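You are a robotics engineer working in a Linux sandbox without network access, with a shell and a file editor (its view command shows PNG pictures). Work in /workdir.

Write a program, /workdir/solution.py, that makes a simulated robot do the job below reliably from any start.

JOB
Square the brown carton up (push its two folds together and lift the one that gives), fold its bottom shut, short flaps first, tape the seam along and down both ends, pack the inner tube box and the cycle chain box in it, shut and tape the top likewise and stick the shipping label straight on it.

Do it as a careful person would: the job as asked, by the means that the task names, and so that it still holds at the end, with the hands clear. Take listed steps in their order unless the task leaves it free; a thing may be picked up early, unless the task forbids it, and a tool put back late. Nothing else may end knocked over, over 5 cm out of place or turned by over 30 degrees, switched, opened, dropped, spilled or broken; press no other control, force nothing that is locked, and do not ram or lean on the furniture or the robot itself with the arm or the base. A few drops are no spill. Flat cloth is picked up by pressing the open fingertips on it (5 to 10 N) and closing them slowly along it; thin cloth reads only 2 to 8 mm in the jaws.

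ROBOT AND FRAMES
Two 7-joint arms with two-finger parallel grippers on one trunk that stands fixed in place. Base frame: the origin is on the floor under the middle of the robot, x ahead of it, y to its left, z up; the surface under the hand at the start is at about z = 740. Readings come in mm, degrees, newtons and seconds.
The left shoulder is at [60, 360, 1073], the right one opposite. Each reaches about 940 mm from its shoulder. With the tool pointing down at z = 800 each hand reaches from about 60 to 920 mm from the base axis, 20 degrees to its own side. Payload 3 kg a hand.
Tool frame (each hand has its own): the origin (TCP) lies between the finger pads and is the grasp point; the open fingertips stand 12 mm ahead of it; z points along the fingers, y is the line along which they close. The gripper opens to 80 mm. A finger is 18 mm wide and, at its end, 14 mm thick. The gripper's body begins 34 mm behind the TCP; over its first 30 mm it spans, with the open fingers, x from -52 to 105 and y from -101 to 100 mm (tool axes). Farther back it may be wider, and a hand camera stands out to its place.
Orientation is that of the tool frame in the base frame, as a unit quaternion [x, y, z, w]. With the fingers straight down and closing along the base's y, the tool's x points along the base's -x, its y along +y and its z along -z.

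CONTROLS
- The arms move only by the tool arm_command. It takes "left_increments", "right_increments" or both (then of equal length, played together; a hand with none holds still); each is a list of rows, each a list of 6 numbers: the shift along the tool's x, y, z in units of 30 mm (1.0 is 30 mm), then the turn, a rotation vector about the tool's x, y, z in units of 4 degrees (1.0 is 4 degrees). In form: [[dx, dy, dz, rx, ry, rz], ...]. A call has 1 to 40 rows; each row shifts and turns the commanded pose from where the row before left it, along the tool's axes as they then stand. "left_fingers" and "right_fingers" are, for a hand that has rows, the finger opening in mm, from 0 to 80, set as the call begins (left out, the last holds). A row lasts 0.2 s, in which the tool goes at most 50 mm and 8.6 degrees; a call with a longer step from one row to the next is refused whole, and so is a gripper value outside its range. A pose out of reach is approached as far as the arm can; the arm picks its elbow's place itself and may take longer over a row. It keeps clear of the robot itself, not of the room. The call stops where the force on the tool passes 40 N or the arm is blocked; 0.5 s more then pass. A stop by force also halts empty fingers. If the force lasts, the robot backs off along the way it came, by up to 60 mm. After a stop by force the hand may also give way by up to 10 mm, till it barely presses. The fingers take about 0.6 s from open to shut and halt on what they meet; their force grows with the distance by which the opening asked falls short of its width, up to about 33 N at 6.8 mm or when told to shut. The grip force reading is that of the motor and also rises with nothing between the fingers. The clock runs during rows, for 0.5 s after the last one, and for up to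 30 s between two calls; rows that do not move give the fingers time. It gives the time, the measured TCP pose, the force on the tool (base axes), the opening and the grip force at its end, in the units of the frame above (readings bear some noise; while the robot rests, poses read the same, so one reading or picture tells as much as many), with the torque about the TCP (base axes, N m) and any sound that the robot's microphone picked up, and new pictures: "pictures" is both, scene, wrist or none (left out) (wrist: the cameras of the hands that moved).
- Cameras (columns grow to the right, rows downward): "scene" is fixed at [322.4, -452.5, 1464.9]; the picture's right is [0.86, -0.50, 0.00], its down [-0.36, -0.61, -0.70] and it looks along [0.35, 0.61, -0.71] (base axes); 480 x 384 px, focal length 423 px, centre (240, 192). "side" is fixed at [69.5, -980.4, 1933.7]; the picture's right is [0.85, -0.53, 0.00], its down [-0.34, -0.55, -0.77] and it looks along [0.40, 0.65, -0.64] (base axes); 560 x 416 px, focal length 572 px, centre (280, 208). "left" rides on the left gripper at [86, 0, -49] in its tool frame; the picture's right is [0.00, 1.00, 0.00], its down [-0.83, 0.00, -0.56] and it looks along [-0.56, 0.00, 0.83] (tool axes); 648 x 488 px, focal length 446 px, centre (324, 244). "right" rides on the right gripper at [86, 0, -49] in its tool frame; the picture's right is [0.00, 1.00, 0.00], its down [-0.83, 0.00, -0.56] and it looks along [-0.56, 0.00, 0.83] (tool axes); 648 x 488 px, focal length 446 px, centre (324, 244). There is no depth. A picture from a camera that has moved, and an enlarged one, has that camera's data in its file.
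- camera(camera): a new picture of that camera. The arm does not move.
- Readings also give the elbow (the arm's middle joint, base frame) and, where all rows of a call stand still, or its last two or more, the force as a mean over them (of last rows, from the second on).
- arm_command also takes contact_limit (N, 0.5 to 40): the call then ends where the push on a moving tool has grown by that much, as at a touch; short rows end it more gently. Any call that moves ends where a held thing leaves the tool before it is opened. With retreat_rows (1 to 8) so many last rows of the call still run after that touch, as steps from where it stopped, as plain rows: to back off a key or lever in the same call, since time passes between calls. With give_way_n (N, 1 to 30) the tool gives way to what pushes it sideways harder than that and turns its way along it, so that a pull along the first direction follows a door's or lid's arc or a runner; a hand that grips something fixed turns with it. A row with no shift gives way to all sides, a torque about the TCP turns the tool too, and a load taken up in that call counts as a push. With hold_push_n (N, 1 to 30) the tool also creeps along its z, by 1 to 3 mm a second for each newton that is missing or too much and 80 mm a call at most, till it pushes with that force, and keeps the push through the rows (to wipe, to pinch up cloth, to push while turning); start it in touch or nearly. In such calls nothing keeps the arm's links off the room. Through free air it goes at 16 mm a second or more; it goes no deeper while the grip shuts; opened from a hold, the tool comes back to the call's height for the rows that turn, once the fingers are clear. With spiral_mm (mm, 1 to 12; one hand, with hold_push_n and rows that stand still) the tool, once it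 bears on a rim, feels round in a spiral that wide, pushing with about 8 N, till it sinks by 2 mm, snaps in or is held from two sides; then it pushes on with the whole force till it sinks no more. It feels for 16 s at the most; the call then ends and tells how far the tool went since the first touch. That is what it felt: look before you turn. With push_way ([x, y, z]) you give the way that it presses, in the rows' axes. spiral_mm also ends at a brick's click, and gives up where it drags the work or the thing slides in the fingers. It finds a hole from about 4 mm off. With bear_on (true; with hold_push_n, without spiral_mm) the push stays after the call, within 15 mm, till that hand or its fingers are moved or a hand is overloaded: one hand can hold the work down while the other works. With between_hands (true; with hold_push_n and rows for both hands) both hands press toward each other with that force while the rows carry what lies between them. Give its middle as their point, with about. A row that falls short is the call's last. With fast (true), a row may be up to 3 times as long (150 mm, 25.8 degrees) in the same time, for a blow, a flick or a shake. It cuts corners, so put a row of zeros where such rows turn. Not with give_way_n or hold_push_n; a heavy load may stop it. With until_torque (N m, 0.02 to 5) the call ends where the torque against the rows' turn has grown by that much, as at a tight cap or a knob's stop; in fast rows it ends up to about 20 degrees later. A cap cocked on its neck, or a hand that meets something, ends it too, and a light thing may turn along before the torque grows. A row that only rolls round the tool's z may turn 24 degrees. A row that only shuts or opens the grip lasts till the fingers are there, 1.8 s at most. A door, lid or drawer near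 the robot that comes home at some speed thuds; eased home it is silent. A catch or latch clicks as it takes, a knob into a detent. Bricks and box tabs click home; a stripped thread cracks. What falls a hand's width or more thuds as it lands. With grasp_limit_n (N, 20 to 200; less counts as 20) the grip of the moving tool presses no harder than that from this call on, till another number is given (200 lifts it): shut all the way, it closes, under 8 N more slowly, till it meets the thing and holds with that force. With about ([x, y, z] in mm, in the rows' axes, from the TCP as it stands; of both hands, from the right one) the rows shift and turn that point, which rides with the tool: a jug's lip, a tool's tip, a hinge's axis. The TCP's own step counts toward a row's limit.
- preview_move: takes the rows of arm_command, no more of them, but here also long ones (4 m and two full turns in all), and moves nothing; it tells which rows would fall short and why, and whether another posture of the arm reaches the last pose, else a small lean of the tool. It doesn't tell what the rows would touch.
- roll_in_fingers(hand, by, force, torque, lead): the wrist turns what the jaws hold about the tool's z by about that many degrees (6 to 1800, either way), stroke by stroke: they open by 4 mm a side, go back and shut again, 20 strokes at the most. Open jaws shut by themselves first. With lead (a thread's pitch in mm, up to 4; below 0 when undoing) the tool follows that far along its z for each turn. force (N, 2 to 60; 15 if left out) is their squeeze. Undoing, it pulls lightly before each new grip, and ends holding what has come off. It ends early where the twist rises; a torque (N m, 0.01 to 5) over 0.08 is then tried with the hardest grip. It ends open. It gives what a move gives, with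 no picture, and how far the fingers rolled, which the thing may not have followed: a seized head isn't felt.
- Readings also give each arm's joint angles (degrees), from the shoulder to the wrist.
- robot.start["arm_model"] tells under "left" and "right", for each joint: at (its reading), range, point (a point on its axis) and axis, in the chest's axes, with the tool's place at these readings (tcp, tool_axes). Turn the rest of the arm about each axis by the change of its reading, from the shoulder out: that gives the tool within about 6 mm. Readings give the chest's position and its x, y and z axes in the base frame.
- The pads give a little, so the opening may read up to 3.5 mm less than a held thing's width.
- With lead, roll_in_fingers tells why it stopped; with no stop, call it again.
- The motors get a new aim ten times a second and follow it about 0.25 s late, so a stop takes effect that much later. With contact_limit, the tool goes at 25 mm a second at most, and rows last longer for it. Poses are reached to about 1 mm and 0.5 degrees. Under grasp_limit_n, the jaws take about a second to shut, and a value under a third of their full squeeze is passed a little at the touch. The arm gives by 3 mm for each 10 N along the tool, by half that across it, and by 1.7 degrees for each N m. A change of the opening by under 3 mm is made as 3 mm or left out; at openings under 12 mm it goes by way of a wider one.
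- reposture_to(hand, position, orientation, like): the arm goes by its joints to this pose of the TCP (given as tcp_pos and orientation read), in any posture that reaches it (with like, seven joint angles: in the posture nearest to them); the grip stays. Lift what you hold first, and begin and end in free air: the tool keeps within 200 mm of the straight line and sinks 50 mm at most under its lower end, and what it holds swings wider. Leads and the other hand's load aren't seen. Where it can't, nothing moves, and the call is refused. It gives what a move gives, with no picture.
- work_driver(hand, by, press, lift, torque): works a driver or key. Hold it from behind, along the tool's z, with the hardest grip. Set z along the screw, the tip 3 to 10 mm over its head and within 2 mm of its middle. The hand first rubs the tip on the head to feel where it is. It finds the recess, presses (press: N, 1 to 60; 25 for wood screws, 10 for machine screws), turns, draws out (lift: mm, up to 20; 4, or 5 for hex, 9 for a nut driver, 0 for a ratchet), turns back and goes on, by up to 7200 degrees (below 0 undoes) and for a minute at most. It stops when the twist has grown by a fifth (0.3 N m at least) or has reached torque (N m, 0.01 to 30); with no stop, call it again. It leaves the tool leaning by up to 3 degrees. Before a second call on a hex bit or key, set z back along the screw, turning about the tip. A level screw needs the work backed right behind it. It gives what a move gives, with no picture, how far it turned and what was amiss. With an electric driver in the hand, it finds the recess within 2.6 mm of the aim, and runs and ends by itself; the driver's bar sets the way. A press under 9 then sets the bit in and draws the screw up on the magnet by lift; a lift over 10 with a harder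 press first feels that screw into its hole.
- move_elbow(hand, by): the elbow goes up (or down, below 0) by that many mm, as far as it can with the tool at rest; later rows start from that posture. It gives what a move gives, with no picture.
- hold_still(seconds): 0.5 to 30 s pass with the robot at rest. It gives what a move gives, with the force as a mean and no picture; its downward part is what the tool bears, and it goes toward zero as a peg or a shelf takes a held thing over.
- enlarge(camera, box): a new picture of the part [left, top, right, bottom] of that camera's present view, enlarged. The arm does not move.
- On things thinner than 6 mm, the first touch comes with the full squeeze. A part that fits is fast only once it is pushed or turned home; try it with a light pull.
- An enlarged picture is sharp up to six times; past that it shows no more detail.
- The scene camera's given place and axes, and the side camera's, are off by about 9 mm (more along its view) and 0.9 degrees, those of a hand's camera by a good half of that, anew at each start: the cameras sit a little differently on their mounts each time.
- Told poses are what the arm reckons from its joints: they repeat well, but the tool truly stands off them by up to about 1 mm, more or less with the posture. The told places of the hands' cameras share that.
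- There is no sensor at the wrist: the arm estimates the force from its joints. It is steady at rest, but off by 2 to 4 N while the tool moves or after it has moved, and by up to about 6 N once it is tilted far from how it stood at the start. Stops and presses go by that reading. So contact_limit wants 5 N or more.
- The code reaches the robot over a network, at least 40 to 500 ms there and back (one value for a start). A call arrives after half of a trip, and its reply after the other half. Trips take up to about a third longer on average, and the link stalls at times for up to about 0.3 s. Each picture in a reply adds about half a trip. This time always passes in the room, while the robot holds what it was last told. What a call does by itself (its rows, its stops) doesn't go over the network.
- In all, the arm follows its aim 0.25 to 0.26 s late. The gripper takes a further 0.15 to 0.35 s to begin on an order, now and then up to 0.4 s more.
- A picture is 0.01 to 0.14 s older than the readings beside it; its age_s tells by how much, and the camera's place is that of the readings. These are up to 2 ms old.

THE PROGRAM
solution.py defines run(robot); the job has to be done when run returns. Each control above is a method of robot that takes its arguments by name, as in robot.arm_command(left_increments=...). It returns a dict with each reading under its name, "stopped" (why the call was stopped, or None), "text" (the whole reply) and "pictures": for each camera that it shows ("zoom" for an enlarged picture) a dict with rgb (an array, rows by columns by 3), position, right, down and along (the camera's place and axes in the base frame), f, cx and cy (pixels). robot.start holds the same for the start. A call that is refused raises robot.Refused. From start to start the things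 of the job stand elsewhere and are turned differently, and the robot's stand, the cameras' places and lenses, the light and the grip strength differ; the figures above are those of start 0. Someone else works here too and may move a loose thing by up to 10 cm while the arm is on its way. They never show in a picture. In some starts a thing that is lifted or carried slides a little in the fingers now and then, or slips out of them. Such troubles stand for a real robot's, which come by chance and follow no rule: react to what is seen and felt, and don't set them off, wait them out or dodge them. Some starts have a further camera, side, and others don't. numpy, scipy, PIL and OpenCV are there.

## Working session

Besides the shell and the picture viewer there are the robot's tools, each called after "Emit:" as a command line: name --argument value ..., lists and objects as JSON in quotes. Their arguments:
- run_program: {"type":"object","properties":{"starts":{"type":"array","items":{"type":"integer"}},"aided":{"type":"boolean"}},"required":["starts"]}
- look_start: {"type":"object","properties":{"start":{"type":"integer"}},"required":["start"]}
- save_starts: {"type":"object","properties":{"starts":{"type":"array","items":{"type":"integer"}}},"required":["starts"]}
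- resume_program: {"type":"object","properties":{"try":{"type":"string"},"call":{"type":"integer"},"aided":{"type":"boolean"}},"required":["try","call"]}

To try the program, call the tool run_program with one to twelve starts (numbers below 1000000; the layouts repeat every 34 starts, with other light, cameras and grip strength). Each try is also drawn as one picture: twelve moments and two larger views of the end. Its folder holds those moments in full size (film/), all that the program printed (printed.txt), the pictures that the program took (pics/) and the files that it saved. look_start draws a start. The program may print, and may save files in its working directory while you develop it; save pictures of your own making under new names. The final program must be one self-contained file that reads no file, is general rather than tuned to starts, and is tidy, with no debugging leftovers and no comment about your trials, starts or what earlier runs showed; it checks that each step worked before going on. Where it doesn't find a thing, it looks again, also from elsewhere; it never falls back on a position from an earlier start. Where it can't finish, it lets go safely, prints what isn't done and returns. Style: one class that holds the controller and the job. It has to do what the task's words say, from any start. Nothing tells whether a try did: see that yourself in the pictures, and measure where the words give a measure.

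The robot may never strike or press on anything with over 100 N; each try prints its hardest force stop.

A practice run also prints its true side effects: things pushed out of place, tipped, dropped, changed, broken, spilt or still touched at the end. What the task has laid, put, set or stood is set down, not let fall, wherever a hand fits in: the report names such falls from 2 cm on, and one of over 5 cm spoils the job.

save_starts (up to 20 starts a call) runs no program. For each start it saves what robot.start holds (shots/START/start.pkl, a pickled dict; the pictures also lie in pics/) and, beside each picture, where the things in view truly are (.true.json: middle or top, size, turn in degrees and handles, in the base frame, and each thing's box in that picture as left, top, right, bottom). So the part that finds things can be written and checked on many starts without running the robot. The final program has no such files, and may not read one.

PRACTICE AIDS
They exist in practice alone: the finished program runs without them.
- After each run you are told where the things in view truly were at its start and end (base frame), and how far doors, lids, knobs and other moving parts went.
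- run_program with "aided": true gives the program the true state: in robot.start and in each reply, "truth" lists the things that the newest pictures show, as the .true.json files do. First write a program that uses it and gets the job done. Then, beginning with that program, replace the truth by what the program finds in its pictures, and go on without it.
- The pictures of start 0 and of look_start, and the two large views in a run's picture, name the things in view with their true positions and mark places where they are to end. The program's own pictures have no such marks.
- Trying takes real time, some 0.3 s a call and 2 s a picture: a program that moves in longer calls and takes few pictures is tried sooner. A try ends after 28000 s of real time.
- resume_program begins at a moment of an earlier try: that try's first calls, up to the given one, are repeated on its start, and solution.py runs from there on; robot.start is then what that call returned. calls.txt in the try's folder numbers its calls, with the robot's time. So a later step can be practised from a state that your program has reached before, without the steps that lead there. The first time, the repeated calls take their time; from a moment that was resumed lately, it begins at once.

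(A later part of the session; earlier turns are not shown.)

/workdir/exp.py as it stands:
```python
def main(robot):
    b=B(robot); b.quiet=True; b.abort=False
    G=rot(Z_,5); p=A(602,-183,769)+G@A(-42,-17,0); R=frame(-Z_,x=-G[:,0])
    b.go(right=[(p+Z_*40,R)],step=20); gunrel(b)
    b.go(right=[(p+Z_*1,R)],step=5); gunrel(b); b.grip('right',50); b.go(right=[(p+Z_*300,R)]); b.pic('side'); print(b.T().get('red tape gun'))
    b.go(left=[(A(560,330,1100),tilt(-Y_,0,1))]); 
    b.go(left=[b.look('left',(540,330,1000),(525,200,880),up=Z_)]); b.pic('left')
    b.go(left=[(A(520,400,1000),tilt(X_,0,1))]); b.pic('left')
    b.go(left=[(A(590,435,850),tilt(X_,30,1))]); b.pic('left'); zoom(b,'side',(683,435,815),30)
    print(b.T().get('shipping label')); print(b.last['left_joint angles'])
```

```bash
cd /workdir && ls && wc -l kin.py lib0.py exp.py tools/*
```

```text
exp.py
kin.py
lib0.py
pics
runs
shots
solution.py
start0
tools
v
   62 kin.py
  167 lib0.py
   10 exp.py
   29 tools/cross.py
    3 tools/last.sh
   36 tools/lay.py
   11 tools/m.py
   11 tools/mont.py
   12 tools/nul.py
   23 tools/ortho.py
   17 tools/reach.py
   21 tools/seamx.py
   10 tools/summ.py
  412 total
```

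```bash
cd /workdir && cat kin.py lib0.py
```

```text
import numpy as np
from scipy.spatial.transform import Rotation as Rot
def cross(a,b):
    return np.stack([a[...,1]*b[...,2]-a[...,2]*b[...,1],a[...,2]*b[...,0]-a[...,0]*b[...,2],a[...,0]*b[...,1]-a[...,1]*b[...,0]],-1)
class Arm:
    HAND=np.array([[0,0,-245,50],[0,0,-190,50],[0,0,-135,46],[0,72,-68,36],[0,-72,-68,36],[0,0,-70,38],[92,0,-63,27],[-38,0,-64,22]],float)
    def __init__(s,start,h):
        m=start['arm_model'][h]; c=np.array(start['chest position'])
        s.at=np.array(m['at']); s.lo,s.hi=np.array(m['range']).T; s.P=np.array(m['point'])+c; W=np.array(m['axis']); s.W=W/np.linalg.norm(W,axis=1)[:,None]
        s.K=np.array([np.cross(np.eye(3),w) for w in s.W]); s.K2=s.K@s.K
        s.tcp=np.array(m['tcp'])+c; s.R=Rot.from_matrix(np.array(m['tool_axes']).T).as_matrix()
    def fk(s,q):
        a=np.radians(np.atleast_2d(q)-s.at)[...,None,None]; Rs=np.eye(3)+np.sin(a)*s.K+(1-np.cos(a))*s.K2
        n=len(a); P=np.empty((n,7,3)); W=np.empty((n,7,3)); P[:,0]=s.P[0]; W[:,0]=s.W[0]; R=Rs[:,0]
        for j in range(1,7):
            P[:,j]=P[:,j-1]+R@(s.P[j]-s.P[j-1]); W[:,j]=R@s.W[j]; R=R@Rs[:,j]
        return P[:,6]+R@(s.tcp-s.P[6]),R@s.R,P,W
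    def ik(s,p,R,q,it):
        for i in range(it+1):
            t,Rt,P,W=s.fk(q)
            E=R@Rt.transpose(0,2,1); v=np.stack([E[:,2,1]-E[:,1,2],E[:,0,2]-E[:,2,0],E[:,1,0]-E[:,0,1]],1)/2
            sn=np.linalg.norm(v,axis=1); v*=(np.arctan2(sn,(np.trace(E,axis1=1,axis2=2)-1)/2)/sn.clip(1e-9))[:,None]
            e=np.concatenate([(p-t)/300,v],1)
            if i==it: return q,np.linalg.norm(e,axis=1)*300
            J=np.concatenate([cross(W,t[:,None]-P)/300,W],2)
            d=(J@np.linalg.solve(J.transpose(0,2,1)@J+(1e-3 if it<5 else 4e-3)*np.eye(6),e[...,None]))[...,0]
            d*=np.minimum(1,.5/np.abs(d).max(1).clip(1e-9))[:,None]
            q=np.clip(q+np.degrees(d),s.lo,s.hi)
    def seeds(s,n,rs=np.random.RandomState(1)):
        q=s.lo+(s.hi-s.lo)*(.5+.8*(np.random.RandomState(1).rand(n,7)-.5)); q[:,1]=np.abs(q[:,1])*.7-10; q[:,3]=120; q[:,0]*=.6; q[:,2]*=.6; q[:,5]=q[:,5]*.6+10
        return q
    def balls(s,q):
        t,R,P,W=s.fk(q); w=P[:,5]; f=P[:,3]+((w-P[:,3])-W[:,4]*((w-P[:,3])*W[:,4]).sum(1)[:,None])
        m=(f*.35+w*.65)
        arm=[P[:,1],P[:,1]*.55+P[:,2]*.45,P[:,2]*.8+P[:,1]*.2,P[:,3]+50*W[:,3],P[:,3]-50*W[:,3],f*.72+w*.28,f*.5+w*.5,m+60*W[:,5],m-60*W[:,5],w+72*W[:,5],w-72*W[:,5],w]
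        hand=t[:,None]+s.HAND[:,:3]@R.transpose(0,2,1)
        return np.concatenate([np.stack(arm,1),hand],1),np.r_[90,65,62,64,64,60,58,42,42,54,54,55,s.HAND[:,3]]
def dense(way,step=40,turn=8):
    out=[way[0]]
    for (p,R),(q,Q) in zip(way,way[1:]):
        w=Rot.from_matrix(R.T@Q).as_rotvec(); n=max(1,int(np.ceil(max(np.linalg.norm(q-p)/step,np.degrees(np.linalg.norm(w))/turn))))
        out+=[(p+(q-p)*i/n,R@Rot.from_rotvec(w*i/n).as_matrix()) for i in range(1,n+1)]
    return out
def follow(arm,way,planes,n=96,q0=None,other=None):
    "min-norm paths from many postures; returns score, joint paths"
    way=dense(way)
    if q0 is None:
        q,e=arm.ik(*way[0],arm.seeds(n),30); q=q[e<2]
        if not len(q): return np.array([-99.]),np.zeros((1,len(way),7)),np.zeros((1,4))
    else: q=np.atleast_2d(q0)
    Q=[];err=0
    for p,R in way:
        q,e=arm.ik(p,R,q,3); Q.append(q); err=np.maximum(err,e)
    Q=np.stack(Q,1); lim=np.minimum(Q-arm.lo,arm.hi-Q); lim[...,3]=np.minimum(lim[...,3],Q[...,3]-35); lim=lim.min((1,2))
    jump=np.abs(np.diff(Q,axis=1)).max((1,2)) if len(way)>1 else 0*lim
    B,r=arm.balls(Q.reshape(-1,7)); B=B.reshape(len(Q),len(way),-1,3)
    clr=np.min([((B@pl[:3]-pl[3]-r)[...,1:nb]).min((1,2)) for pl,nb in planes],0)
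    if other is not None:
        clr=np.minimum(clr,(np.linalg.norm(B[:,:,:,None]-other[0],axis=-1)-r[:,None]-other[1]).min((1,2,3)))
    sc=np.minimum.reduce([lim,clr/3,30-jump])-np.maximum(0,err-2)*5
    o=np.argsort(-sc)
    return sc[o],Q[o],np.stack([lim,clr,jump,err],1)[o]
import numpy as np, cv2, pickle
from scipy.spatial.transform import Rotation as Rot
from PIL import Image
np.set_printoptions(precision=1, suppress=True, linewidth=160)
def A(*a): return np.array(a if len(a)>1 else a[0],float)
def unit(v): v=A(v); return v/np.linalg.norm(v)
def frame(z,y=None,x=None):
    z=unit(z)
    if y is not None:
        y=unit(A(y)-z*(z@A(y))); x=np.cross(y,z)
    else:
        x=unit(A(x)-z*(z@A(x))); y=np.cross(z,x)
    return np.column_stack([x,y,z])
def rot(ax,deg): return Rot.from_rotvec(unit(ax)*np.radians(deg)).as_matrix()
class B:
    def __init__(s,robot):
        s.r=robot; s.last=robot.start; s.n=0; s.cmd={h:s.pose(h) for h in ('left','right')}; s.quiet=False; s.abort=True
    def pose(s,h):
        return A(s.last[h+'_tcp_pos']),Rot.from_quat(s.last[h+'_orientation']).as_matrix()
    def rows(s,h,way,step=40,turn=7):
        p,R=s.cmd[h]; out=[]
        for q,Q in way:
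            q=A(q); Q=R if Q is None else Q
            w=Rot.from_matrix(R.T@Q).as_rotvec()
            n=max(1,int(np.ceil(max(np.linalg.norm(q-p)/step,np.degrees(np.linalg.norm(w))/turn))))
            for i in range(n):
                Ri=R@Rot.from_rotvec(w*i/n).as_matrix()
                out.append(list(Ri.T@(q-p)/n/30)+list(np.degrees(w)/n/4))
            p,R=q,Q
        s.cmd[h]=(p,R)
        return [[float(x) for x in r] for r in out]
    def go(s,left=None,right=None,step=40,turn=7,**kw):
        rows={h:s.rows(h,w,step,turn) for h,w in (('left',left),('right',right)) if w is not None}
        n=max(map(len,rows.values()))
        for h in rows: rows[h]+=[[0]*6]*(n-len(rows[h]))
        for i in range(0,n,40):
            s.last=s.r.arm_command(**{h+'_increments':rows[h][i:i+40] for h in rows},**kw)
            if s.last['stopped']:
                print('STOP',s.last['stopped'][:90]); s.cmd={h:s.pose(h) for h in ('left','right')}
                if not kw.get('contact_limit') and s.abort: s.show(); s.pic('side'); s.st(); raise SystemExit
                break
        for h in rows:
            e=np.linalg.norm(s.pose(h)[0]-s.cmd[h][0])
            if e>14 and 'hold_push_n' not in kw: print('OFF',h,round(e),'|',' '.join(l for l in s.last['text'].split('\n') if ':' not in l[:24] or 'short' in l)[:300])
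        if not s.quiet: s.show(rows)
        return s.last
    def show(s,hs=('left','right')):
        print('t%.1f'%s.last['clock'],*['%s %s F%s o%.0f'%(h[0].upper(),A(s.last[h+'_tcp_pos']),np.round(s.last[h+'_contact_force']).astype(int),s.last[h+'_opening']) for h in ('left','right')])
    def look(s,h,eye,at,up=(0,0,1)):
        al=unit(A(at)-A(eye)); right=unit(np.cross(al,A(up))); down=np.cross(al,right)
        C=np.column_stack([right,down,al]); T=np.column_stack([[0,1,0],[-.8278,0,-.5611],[-.5611,0,.8278]])
        R=C@T.T
        return A(eye)-R@A(86,0,-49),R
    def T(s):
        return {t['name'].replace('brown carton ','').replace('brown carton','carton'):t for t in s.last.get('truth',[])}
    def st(s):
        T=s.T(); c=T.get('carton',{})
        print('    C',c.get('centre'),c.get('yaw'),c.get('tilt'),' '.join('%s=%.0f'%(''.join(w[0] if w not in('back',) else 'K' for w in n.split()),t['now']) for n,t in sorted(T.items()) if 'now' in t))
def tilt(d,th,cam=1):
    "fingers lean th degrees from straight down toward horizontal direction d; cam=+1: camera on the upper side"
    d=unit(d); z=d*np.sin(np.radians(th))-A(0,0,1)*np.cos(np.radians(th))
    x=d*np.cos(np.radians(th))+A(0,0,1)*np.sin(np.radians(th))
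    return frame(z,x=x*cam)

def _pic(s,cam):
    r=s.r.camera(camera=cam)
    if 'truth' in r: s.last=dict(s.last,truth=r['truth'])
    return r['pictures'][cam]
B.pic=_pic
X_,Y_,Z_=np.eye(3)
def gunpose(roller,beta,s=-X_,grip=(-179,-33,0)):
    "tool pose with the roller centre at roller, travel s, handle tilted back by beta"
    h=-s*np.sin(np.radians(beta))+Z_*np.cos(np.radians(beta))
    R=frame(np.cross(s,Z_),x=h)
    return A(roller)-R@A(grip),R
def flap_tcp(H,d,th,r,R,half=14):
    "TCP so that closed fingertips (tool R) touch the outer face of a flap hinged at H, folding toward d, at angle th, radius r"
    t=np.radians(th); e=d*np.sin(t)+Z_*np.cos(t); n=d*np.cos(t)-Z_*np.sin(t)
    nl=R.T@n; sup=(half-4)*abs(nl[1])+5*abs(nl[0])+8*nl[2]+4
    return H+r*e-(2+sup)*n
def _box(s):
    T=s.T(); f,k,l,r=[A(T[n+' bottom flap']['pivot']) for n in ('front','back','left','right')]
    return f,k,l,r
B.hinges=_box

def sind(a): return np.sin(np.radians(a))
def cosd(a): return np.cos(np.radians(a))
def _grip(s,h,w,n=5): s.go(**{h:[s.cmd[h]]*n,h+'_fingers':w})
B.grip=_grip
def square(b):
    c=b.T()['carton']; u=rot(Z_,c['yaw'])@X_; Bp=A(c['centre'])-u*110; Bp[2]=754.5; Ap=Bp+u*370.3
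    RL=frame(-Z_,x=-u); RR=frame(-Z_,x=u)
    L0=Bp-u*9.5; R0=Ap+u*9.5
    b.go(left=[(L0-u*8+Z_*120,RL),(L0-u*8+Z_*25,RL)],right=[(R0+u*8+Z_*120,RR),(R0+u*8+Z_*25,RR)],left_fingers=40,right_fingers=40)
    b.go(left=[(L0-u*8,RL),(L0+u*11,RL)],right=[(R0+u*8,RR),(R0-u*11,RR)],step=6); b.show()
    def poses(ph):
        sq=np.interp(ph,[8,20,35,50,70],[11,6,2,1,3]); ps=min(ph,98); ta=ph-ps; sn,cs=sind(ps),cosd(ps); up=np.interp(ph,[50,70],[0,3])*Z_
        fold=Bp+u*(370-150*cs-220*cosd(ta))+Z_*220*sind(ta)
        Q=rot(np.cross(Z_,u),-max(0,ps-80))@RL
        if ph<=51: L=fold-u*(9.5-sq)
        else: L=fold+u*(70*cs+sq)+Z_*(70*(sn-sind(51))+45)-Q@A(-52,0,-45)
        return (L+up,Q),(R0+u*(2*sn-sq)+Z_*(146*sn)+up,RR)
    for phs in ((3,6,9,12,16,20),(25,30,35,40,45,50),(55,60,65,70,75),(80,85,90,95,100),(105,110,115,120),(125,130,135)):
        w=[poses(a) for a in phs]; b.go(left=[x[0] for x in w],right=[x[1] for x in w],step=8); b.show(); b.st()
    b.last=b.r.hold_still(seconds=5); b.pic('side')
    for phs in ((130,125,120,115,110),(105,100,95,90,85)):
        w=[poses(a) for a in phs]; b.go(left=[x[0] for x in w],right=[x[1] for x in w],step=8); b.show(); b.st()
    l,r=w[-1][0][0],w[-1][1][0]
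    b.go(left=[(l-u*40+Z_*20,RL),(l-u*60+Z_*200,RL)],right=[(r+u*60,RR),(r+u*80+Z_*100,RR)],step=15)
    b.pic('side'); b.st()
def run(robot):
    try: main(robot)
    except SystemExit: print('aborted')
def box(b,inv=True):
    "centre, long axis (fold B->A), across, shear of the standing carton, from the truth"
    for cam in (None,'side','scene','left','right'):
        if cam: b.pic(cam)
        T=b.T(); sh=[T[n]['now'] if n!='back wall' else 180-T[n]['now'] for n in ('left wall','right wall','back wall') if n in T]
        if 'carton' in T and sh: break
    c=T['carton']; u=rot(Z_,c['yaw'])@X_; w=np.cross(Z_,u)*(1 if inv else -1)
    return A(c['centre'])+76.5*(cosd(sh[0])*u+sind(sh[0])*w),u,w,sh[0]
def pinchroll(c,e,f,a,t=70,r=61,back=0):
    "left hand on the end of the long flap on side f, folded by a"
    rad=Z_*cosd(a)-f*sind(a); z=-e*sind(t)-rad*cosd(t); R=frame(z,x=-e*cosd(t)+rad*sind(t))
    return (c+f*77+e*97+rad*r-z*back-Z_*min(2,a/5),R)
def gun2(roller,beta,s,tau=0,cam=-1,gx=-38):
    "tool pose for the roller centre at roller; grasp tilted tau toward the handle end; cam=-1 camera to the handle end"
    Xg=s*sind(beta)-Z_*cosd(beta); Yg=-(s*cosd(beta)+Z_*sind(beta)); Zg=np.cross(Xg,Yg)
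    return A(roller)+Xg*(gx-141)+Yg*33,frame(-Zg*cosd(tau)+Xg*sind(tau),x=cam*Xg)
def posture(b,h,way,planes):
    arm=Arm(b.r.start if 'arm_model' in b.r.start else ARM,h); sc,Q,info=follow(arm,way,planes,n=200); print('posture',sc[0],info[0],Q[0,0])
    b.last=b.r.reposture_to(hand=h,position=list(map(float,way[0][0])),orientation=list(map(float,Rot.from_matrix(way[0][1]).as_quat())),like=list(map(float,Q[0,0])))
    b.cmd[h]=b.pose(h); print(b.last['stopped'],b.last[h+'_joint angles'])
def longflaps(b,c,e,f):
    RH=frame(-Z_,x=-f); g=c-f*47
    b.go(right=[(g+Z_*130,RH),(g+Z_*60,RH)],left=[pinchroll(c,e,f,0,back=80),pinchroll(c,e,f,0,back=40)],left_fingers=40,right_fingers=80)
    b.go(right=[(g-Z_*3,RH)],left=[pinchroll(c,e,f,0)],step=8); b.grip('left',0)
    b.go(left=[pinchroll(c,e,f,a) for a in np.linspace(0,40,11)],step=6)
    b.go(right=[(g+Z_*120,RH),(g+Z_*160-e*150-f*60,RH)],step=20)
    RR=tilt(e,60,1); rt=lambda a,r=45,al=88:(c-e*al+f*(77-r*sind(a))+Z_*(r*cosd(a)+2)-RR@A(-7,0,11),RR)
    b.go(left=[pinchroll(c,e,f,a) for a in np.linspace(40,68,8)],step=6)
    b.go(right=[(rt(68)[0]+Z_*80-e*30,RR),(rt(68)[0]+Z_*25,RR)],right_fingers=0)
    b.go(right=[(rt(68)[0]+Z_*4,RR)],step=6)
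    b.grip('left',10,3); b.go(left=[pinchroll(c,e,f,68,back=50)],step=12)
    b.go(right=[rt(80),rt(90),(rt(90)[0]-Z_*6,RR)],left=[pinchroll(c,e,-f,0,back=60),pinchroll(c,e,-f,0,back=40)],left_fingers=40)
    b.go(left=[pinchroll(c,e,-f,0)],step=8); b.grip('left',0)
    b.go(left=[pinchroll(c,e,-f,a) for a in np.linspace(0,68,18)],step=6); b.st()
    b.last=b.r.hold_still(seconds=4)
    b.go(left=[pinchroll(c,e,-f,a) for a in np.linspace(68,40,8)],step=6); b.grip('left',20,3)
    b.go(left=[pinchroll(c,e,-f,40,back=60)],step=12)
    RL=tilt(-e,55,1); tip=lambda h,al=88,s=0:(c+e*al+Z_*h-f*s-RL@A(-7,0,11),RL)
    b.go(left=[tip(100,130,10),tip(70,88,10)],left_fingers=70)
    b.go(left=[tip(h,88,s) for h,s in ((45,10),(25,5),(8,0),(-3,0))],step=6); b.show(); b.st()
    b.go(right=[(rt(90)[0]+Z_*100-e*40,RR)],step=20)
ARM={'arm_model': {'left': {'at': [-4.02, -54.14, -14.47, 159.92, -12.24, 73.71, -9.15], 'range': [[-164.0, 164.0], [-99.0, 99.0], [-164.0, 164.0], [6.0, 174.0], [-164.0, 164.0], [-33.0, 179.0], [-209.0, 119.0]], 'point': [[60.0, 360.0, 0.0], [60.0, 360.0, 0.0], [-195.5, 342.1, 185.1], [-150.2, 365.9, 249.9], [233.2, 445.3, 219.4], [233.2, 445.3, 219.4], [320.1, 459.3, 112.4]], 'axis': [[0.0, 0.0, -1.0], [-0.07, 0.9975, 0.0], [0.8085, 0.0568, -0.5858], [-0.2138, 0.9557, -0.2025], [-0.9476, -0.1525, 0.2807], [-0.1586, 0.9873, 0.001], [0.0004, -0.0009, 1.0]], 'slides': [False, False, False, False, False, False, False], 'tcp': [320.0, 459.4, 12.4], 'tool_axes': [[-1.0, 0.0005, 0.0004], [0.0005, 1.0, 0.0009], [-0.0004, 0.0009, -1.0]]}, 'right': {'at': [45.5, -0.96, 4.72, 119.67, 0.05, 61.3, 50.15], 'range': [[-164.0, 164.0], [-99.0, 99.0], [-164.0, 164.0], [6.0, 174.0], [-164.0, 164.0], [-33.0, 179.0], [-209.0, 119.0]], 'point': [[60.0, -360.0, 0.0], [60.0, -360.0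, 0.0], [56.3, -363.8, 316.0], [109.1, -300.4, 317.3], [350.1, -11.2, 205.3], [350.1, -11.2, 205.3], [406.5, 56.3, 98.2]], 'axis': [[0.0, 0.0, 1.0], [-0.7132, 0.7009, 0.0], [-0.0118, -0.012, 0.9999], [-0.7684, 0.6399, -0.0014], [0.5618, 0.6736, -0.4803], [-0.7682, 0.6402, -0.0007], [0.0005, -0.0005, -1.0]], 'slides': [False, False, False, False, False, False, False], 'tcp': [406.5, 56.3, -1.8], 'tool_axes': [[-1.0, -0.0007, -0.0005], [-0.0007, 1.0, -0.0005], [0.0005, -0.0005, -1.0]]}}, 'chest position': [0.1, -0.1, 1073.2]}
def zoom(b,cam,p,half=60):
    P=b.pic(cam); d=A(p)-A(P['position']); z=d@A(P['along']); u=P['cx']+P['f']*(d@A(P['right']))/z; v=P['cy']+P['f']*(d@A(P['down']))/z
    b.r.enlarge(camera=cam,box=[int(u-half),int(v-half*.8),int(u+half),int(v+half*.8)])
def gunst(b,c,e):
    hd=[l for l in b.last['text'].split('\n') if 'heard' in l]; b.pic('side'); g=b.T().get('red tape gun')
    if not g: return
    ce,h=A(g['centre']),A(g['handles'][0]); d=h-ce; a=np.degrees(np.arctan2(-(d@e),d[2]))+10.25
    Xg=e*sind(a)-Z_*cosd(a); Yg=-(e*cosd(a)+Z_*sind(a)); r=ce+141*Xg-50*Yg-c; k=b.T().get('carton',{})
    print('   R',A(b.last['right_tcp_pos']),np.round(b.last['right_contact_force']),'o%.0f'%b.last['right_opening'],'L',np.round(b.last['left_contact_force']),'roller al %.0f h %.0f beta %.0f'%(r@e,r[2],a),'x',ce[0],h[0],g['tilt'],'C',k.get('centre'),hd)
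def gunrel(b,tag=''):
    b.pic('right'); g=b.T().get('red tape gun'); p,R=b.pose('right')
    if g: print(tag,'TCP',p,'centre',R.T@(A(g['centre'])-p),'handle',R.T@(A(g['handles'][0])-p),'tilt',g['tilt'],'o',b.last['right_opening'],'F',b.last['right_contact_force'],'T',b.last['right_ft_torque'],b.last['right_finger_force'])
```

```bash
cd /workdir && cat runs/028_start9/solution.py | sed -n '/^def main/,$p'; echo ------; cat runs/026_start9/solution.py | sed -n '/^def main/,$p'; echo -----; cat tools/ortho.py tools/m.py tools/last.sh tools/summ.py; python3 tools/lay.py; python3 -c "import cv2,scipy,numpy,sys;print(cv2.__version__,scipy.__version__,numpy.__version__,sys.version)"
```

```text
def main(robot):
    b=B(robot); b.quiet=True
    p,R=b.cmd['right']; b.grip('right',40); b.go(right=[(p+Z_*60,R),(A(560,-200,1100),R)],left=[(A(520,340,1100),None)])
    b.pic('side'); c,u,w,sh=box(b); e=-u; c[2]=903; b.st()
    def hand(sg,d,h):
        R=tilt(-sg*e,62,1)
        tip=c+sg*e*(112-d)+Z_*h
        return (tip-R@A(-7,0,11),R)
    both=lambda L,**k:b.go(left=[hand(1,*x) for x in L],right=[hand(-1,*x) for x in L],**k)
    both([(-60,110),(-35,50)],left_fingers=60,right_fingers=60); b.show()
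    for L in ([(-8,50)],[(4,50)],[(16,48)],[(25,40)],[(25,25)],[(25,12)],[(25,0)],[(24,-12)]):
        both(L,step=6); b.show(); b.st()
    b.pic('side'); b.last=robot.hold_still(seconds=8)
    both([(24,30),(0,60),(-60,130)],step=15); b.pic('side'); b.st()
------
def main(robot):
    b=B(robot); b.quiet=True
    b.pic('side'); square(b)
    T=b.T(); H=A(T['back bottom flap']['pivot']); u=rot(Z_,T['carton']['yaw'])@X_; v=np.cross(Z_,u)
    g=H-v*(75-14); R=frame(v,x=u)
    b.go(right=[(g-v*70+Z_*90,rot(u,-45)@R),(g-v*50,R)],left=[(A(400,400,1120),None)],right_fingers=70); print(b.last['right_joint angles'])
    b.go(right=[(g,R)],step=10); b.grip('right',0); b.st()
    W=A(597,80,968)
    way=[(g+Z_*60,R)]+[(g+Z_*(60+(1045-60-g[2])*sind(min(90,a*2)))+(W-g)*A(1,1,0)*a/90,rot(u,-a)@R) for a in range(10,91,10)]
    b.go(right=way,step=20,turn=5); b.pic('side'); b.st()
    R=frame(-Z_,x=-Y_); b.go(right=[(W+Z_*30,R),(W,R)],step=10); b.show(); b.st()
    d=-Y_; RL=tilt(d,62,1); H=A(W[0]-66,W[1]+111.5,903)
    P=lambda a,r:(flap_tcp(H,d,a,r,RL),RL)
    b.go(left=[(P(0,45)[0]-d*110+Z_*60,RL),(P(0,45)[0]-d*100,RL)],left_fingers=80); b.show(); print(b.last['left_joint angles'])
    b.go(left=[P(0,45)],step=10); b.show(); b.st()
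    for aa in ((0,15),(15,30),(30,60),(60,90),(90,115)):
        b.go(left=[P(a,np.interp(a,[30,70],[45,34])) for a in np.linspace(*aa,5)],step=8); b.show(); b.st()
    b.pic('side')
-----
import pickle,sys,json,numpy as np,cv2
def proj(c,P):
    d=P-np.array(c['position']); z=d@np.array(c['along'])
    return np.stack([c['cx']+c['f']*(d@np.array(c['right']))/z,c['cy']+c['f']*(d@np.array(c['down']))/z],-1),z
def ortho(c,z=740,x=(150,1250),y=(-700,750),res=2.0,grid=True):
    xs=np.arange(x[1],x[0],-res); ys=np.arange(y[1],y[0],-res)
    X,Y=np.meshgrid(xs,ys,indexing='ij'); P=np.stack([X,Y,np.full_like(X,z)],-1)
    uv,d=proj(c,P); uv[d<1]=-1
    im=cv2.remap(c['rgb'],(uv[...,0]-.5).astype('f4'),(uv[...,1]-.5).astype('f4'),cv2.INTER_LINEAR)
    if grid:
        for gx in range(int(np.ceil(x[0]/100))*100,int(x[1]),100):
            r=int((x[1]-gx)/res); im[r:r+1,::3]=(255,255,0); cv2.putText(im,str(gx),(0,r),0,.35,(255,255,0))
        for gy in range(int(np.ceil(y[0]/100))*100,int(y[1]),100):
            r=int((y[1]-gy)/res); im[::3,r:r+1]=(255,255,0); cv2.putText(im,str(gy),(r,10),0,.35,(255,255,0))
    return im
def load(f):
    c=json.load(open(f[:-4]+'.json')); c['rgb']=cv2.imread(f)[...,::-1].copy(); return c
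if __name__=='__main__':
    ims=[]
    for a in sys.argv[2:]:
        s,cam=a.split(':'); ims.append(ortho(pickle.load(open(f'shots/{s}/start.pkl','rb'))['pictures'][cam]))
    while len(ims)%2: ims.append(ims[0]*0)
    cv2.imwrite(sys.argv[1],np.vstack([np.hstack(ims[i:i+2]) for i in range(0,len(ims),2)])[...,::-1])
import sys
from PIL import Image,ImageDraw
# m.py out cols width files...
out,n,w=sys.argv[1],int(sys.argv[2]),int(sys.argv[3]); fs=sys.argv[4:]
ims=[]
for f in fs:
    im=Image.open(f).convert('RGB'); im=im.resize((w,int(im.height*w/im.width)),Image.LANCZOS); ImageDraw.Draw(im).text((4,4),'/'.join(f.split('/')[-3::2])[:-4],fill=(255,255,0)); ims.append(im)
h=max(i.height for i in ims)
M=Image.new('RGB',(w*min(n,len(ims)),h*((len(ims)+n-1)//n)))
for i,im in enumerate(ims): M.paste(im,(w*(i%n),h*(i//n)))
M.save(out)
#!/bin/bash
# last.sh n cols width [glob]
d=$(ls -d runs/* | tail -1); python3 tools/m.py v/b.png $2 $3 $(ls $d/pics/*${4:-}.png | tail -$1); echo $d
import json,glob,pickle
for s in range(34):
    th={}
    for f in glob.glob(f'shots/{s}/pics/*.true.json'):
        for t in json.load(open(f))['things']: th[t['name']]=t
    st=pickle.load(open(f'shots/{s}/start.pkl','rb'))
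    print('==',s,list(st['pictures']),st['left_tcp_pos'],st['right_tcp_pos'],st['chest position'],st['arm_model']['left']['point'][0])
    for n,t in th.items():
        if 'flap' in n or 'wall' in n: continue
        print('   ',n,t.get('centre',t.get('top')),t.get('size'),t.get('yaw'),t.get('tilt'),t.get('foot_top_z'),t.get('handles',''))
1 no gun
3 no gun
6 no gun
8 no gun
12 no brown carton
14 no brown carton
18 no gun
23 no gun
27 no brown carton
29 no brown carton
32 no gun
4.12.0 1.16.1 2.3.5 3.13.15 (main, Aug  5 2026, 12:25:43) [GCC 15.3.0]
```

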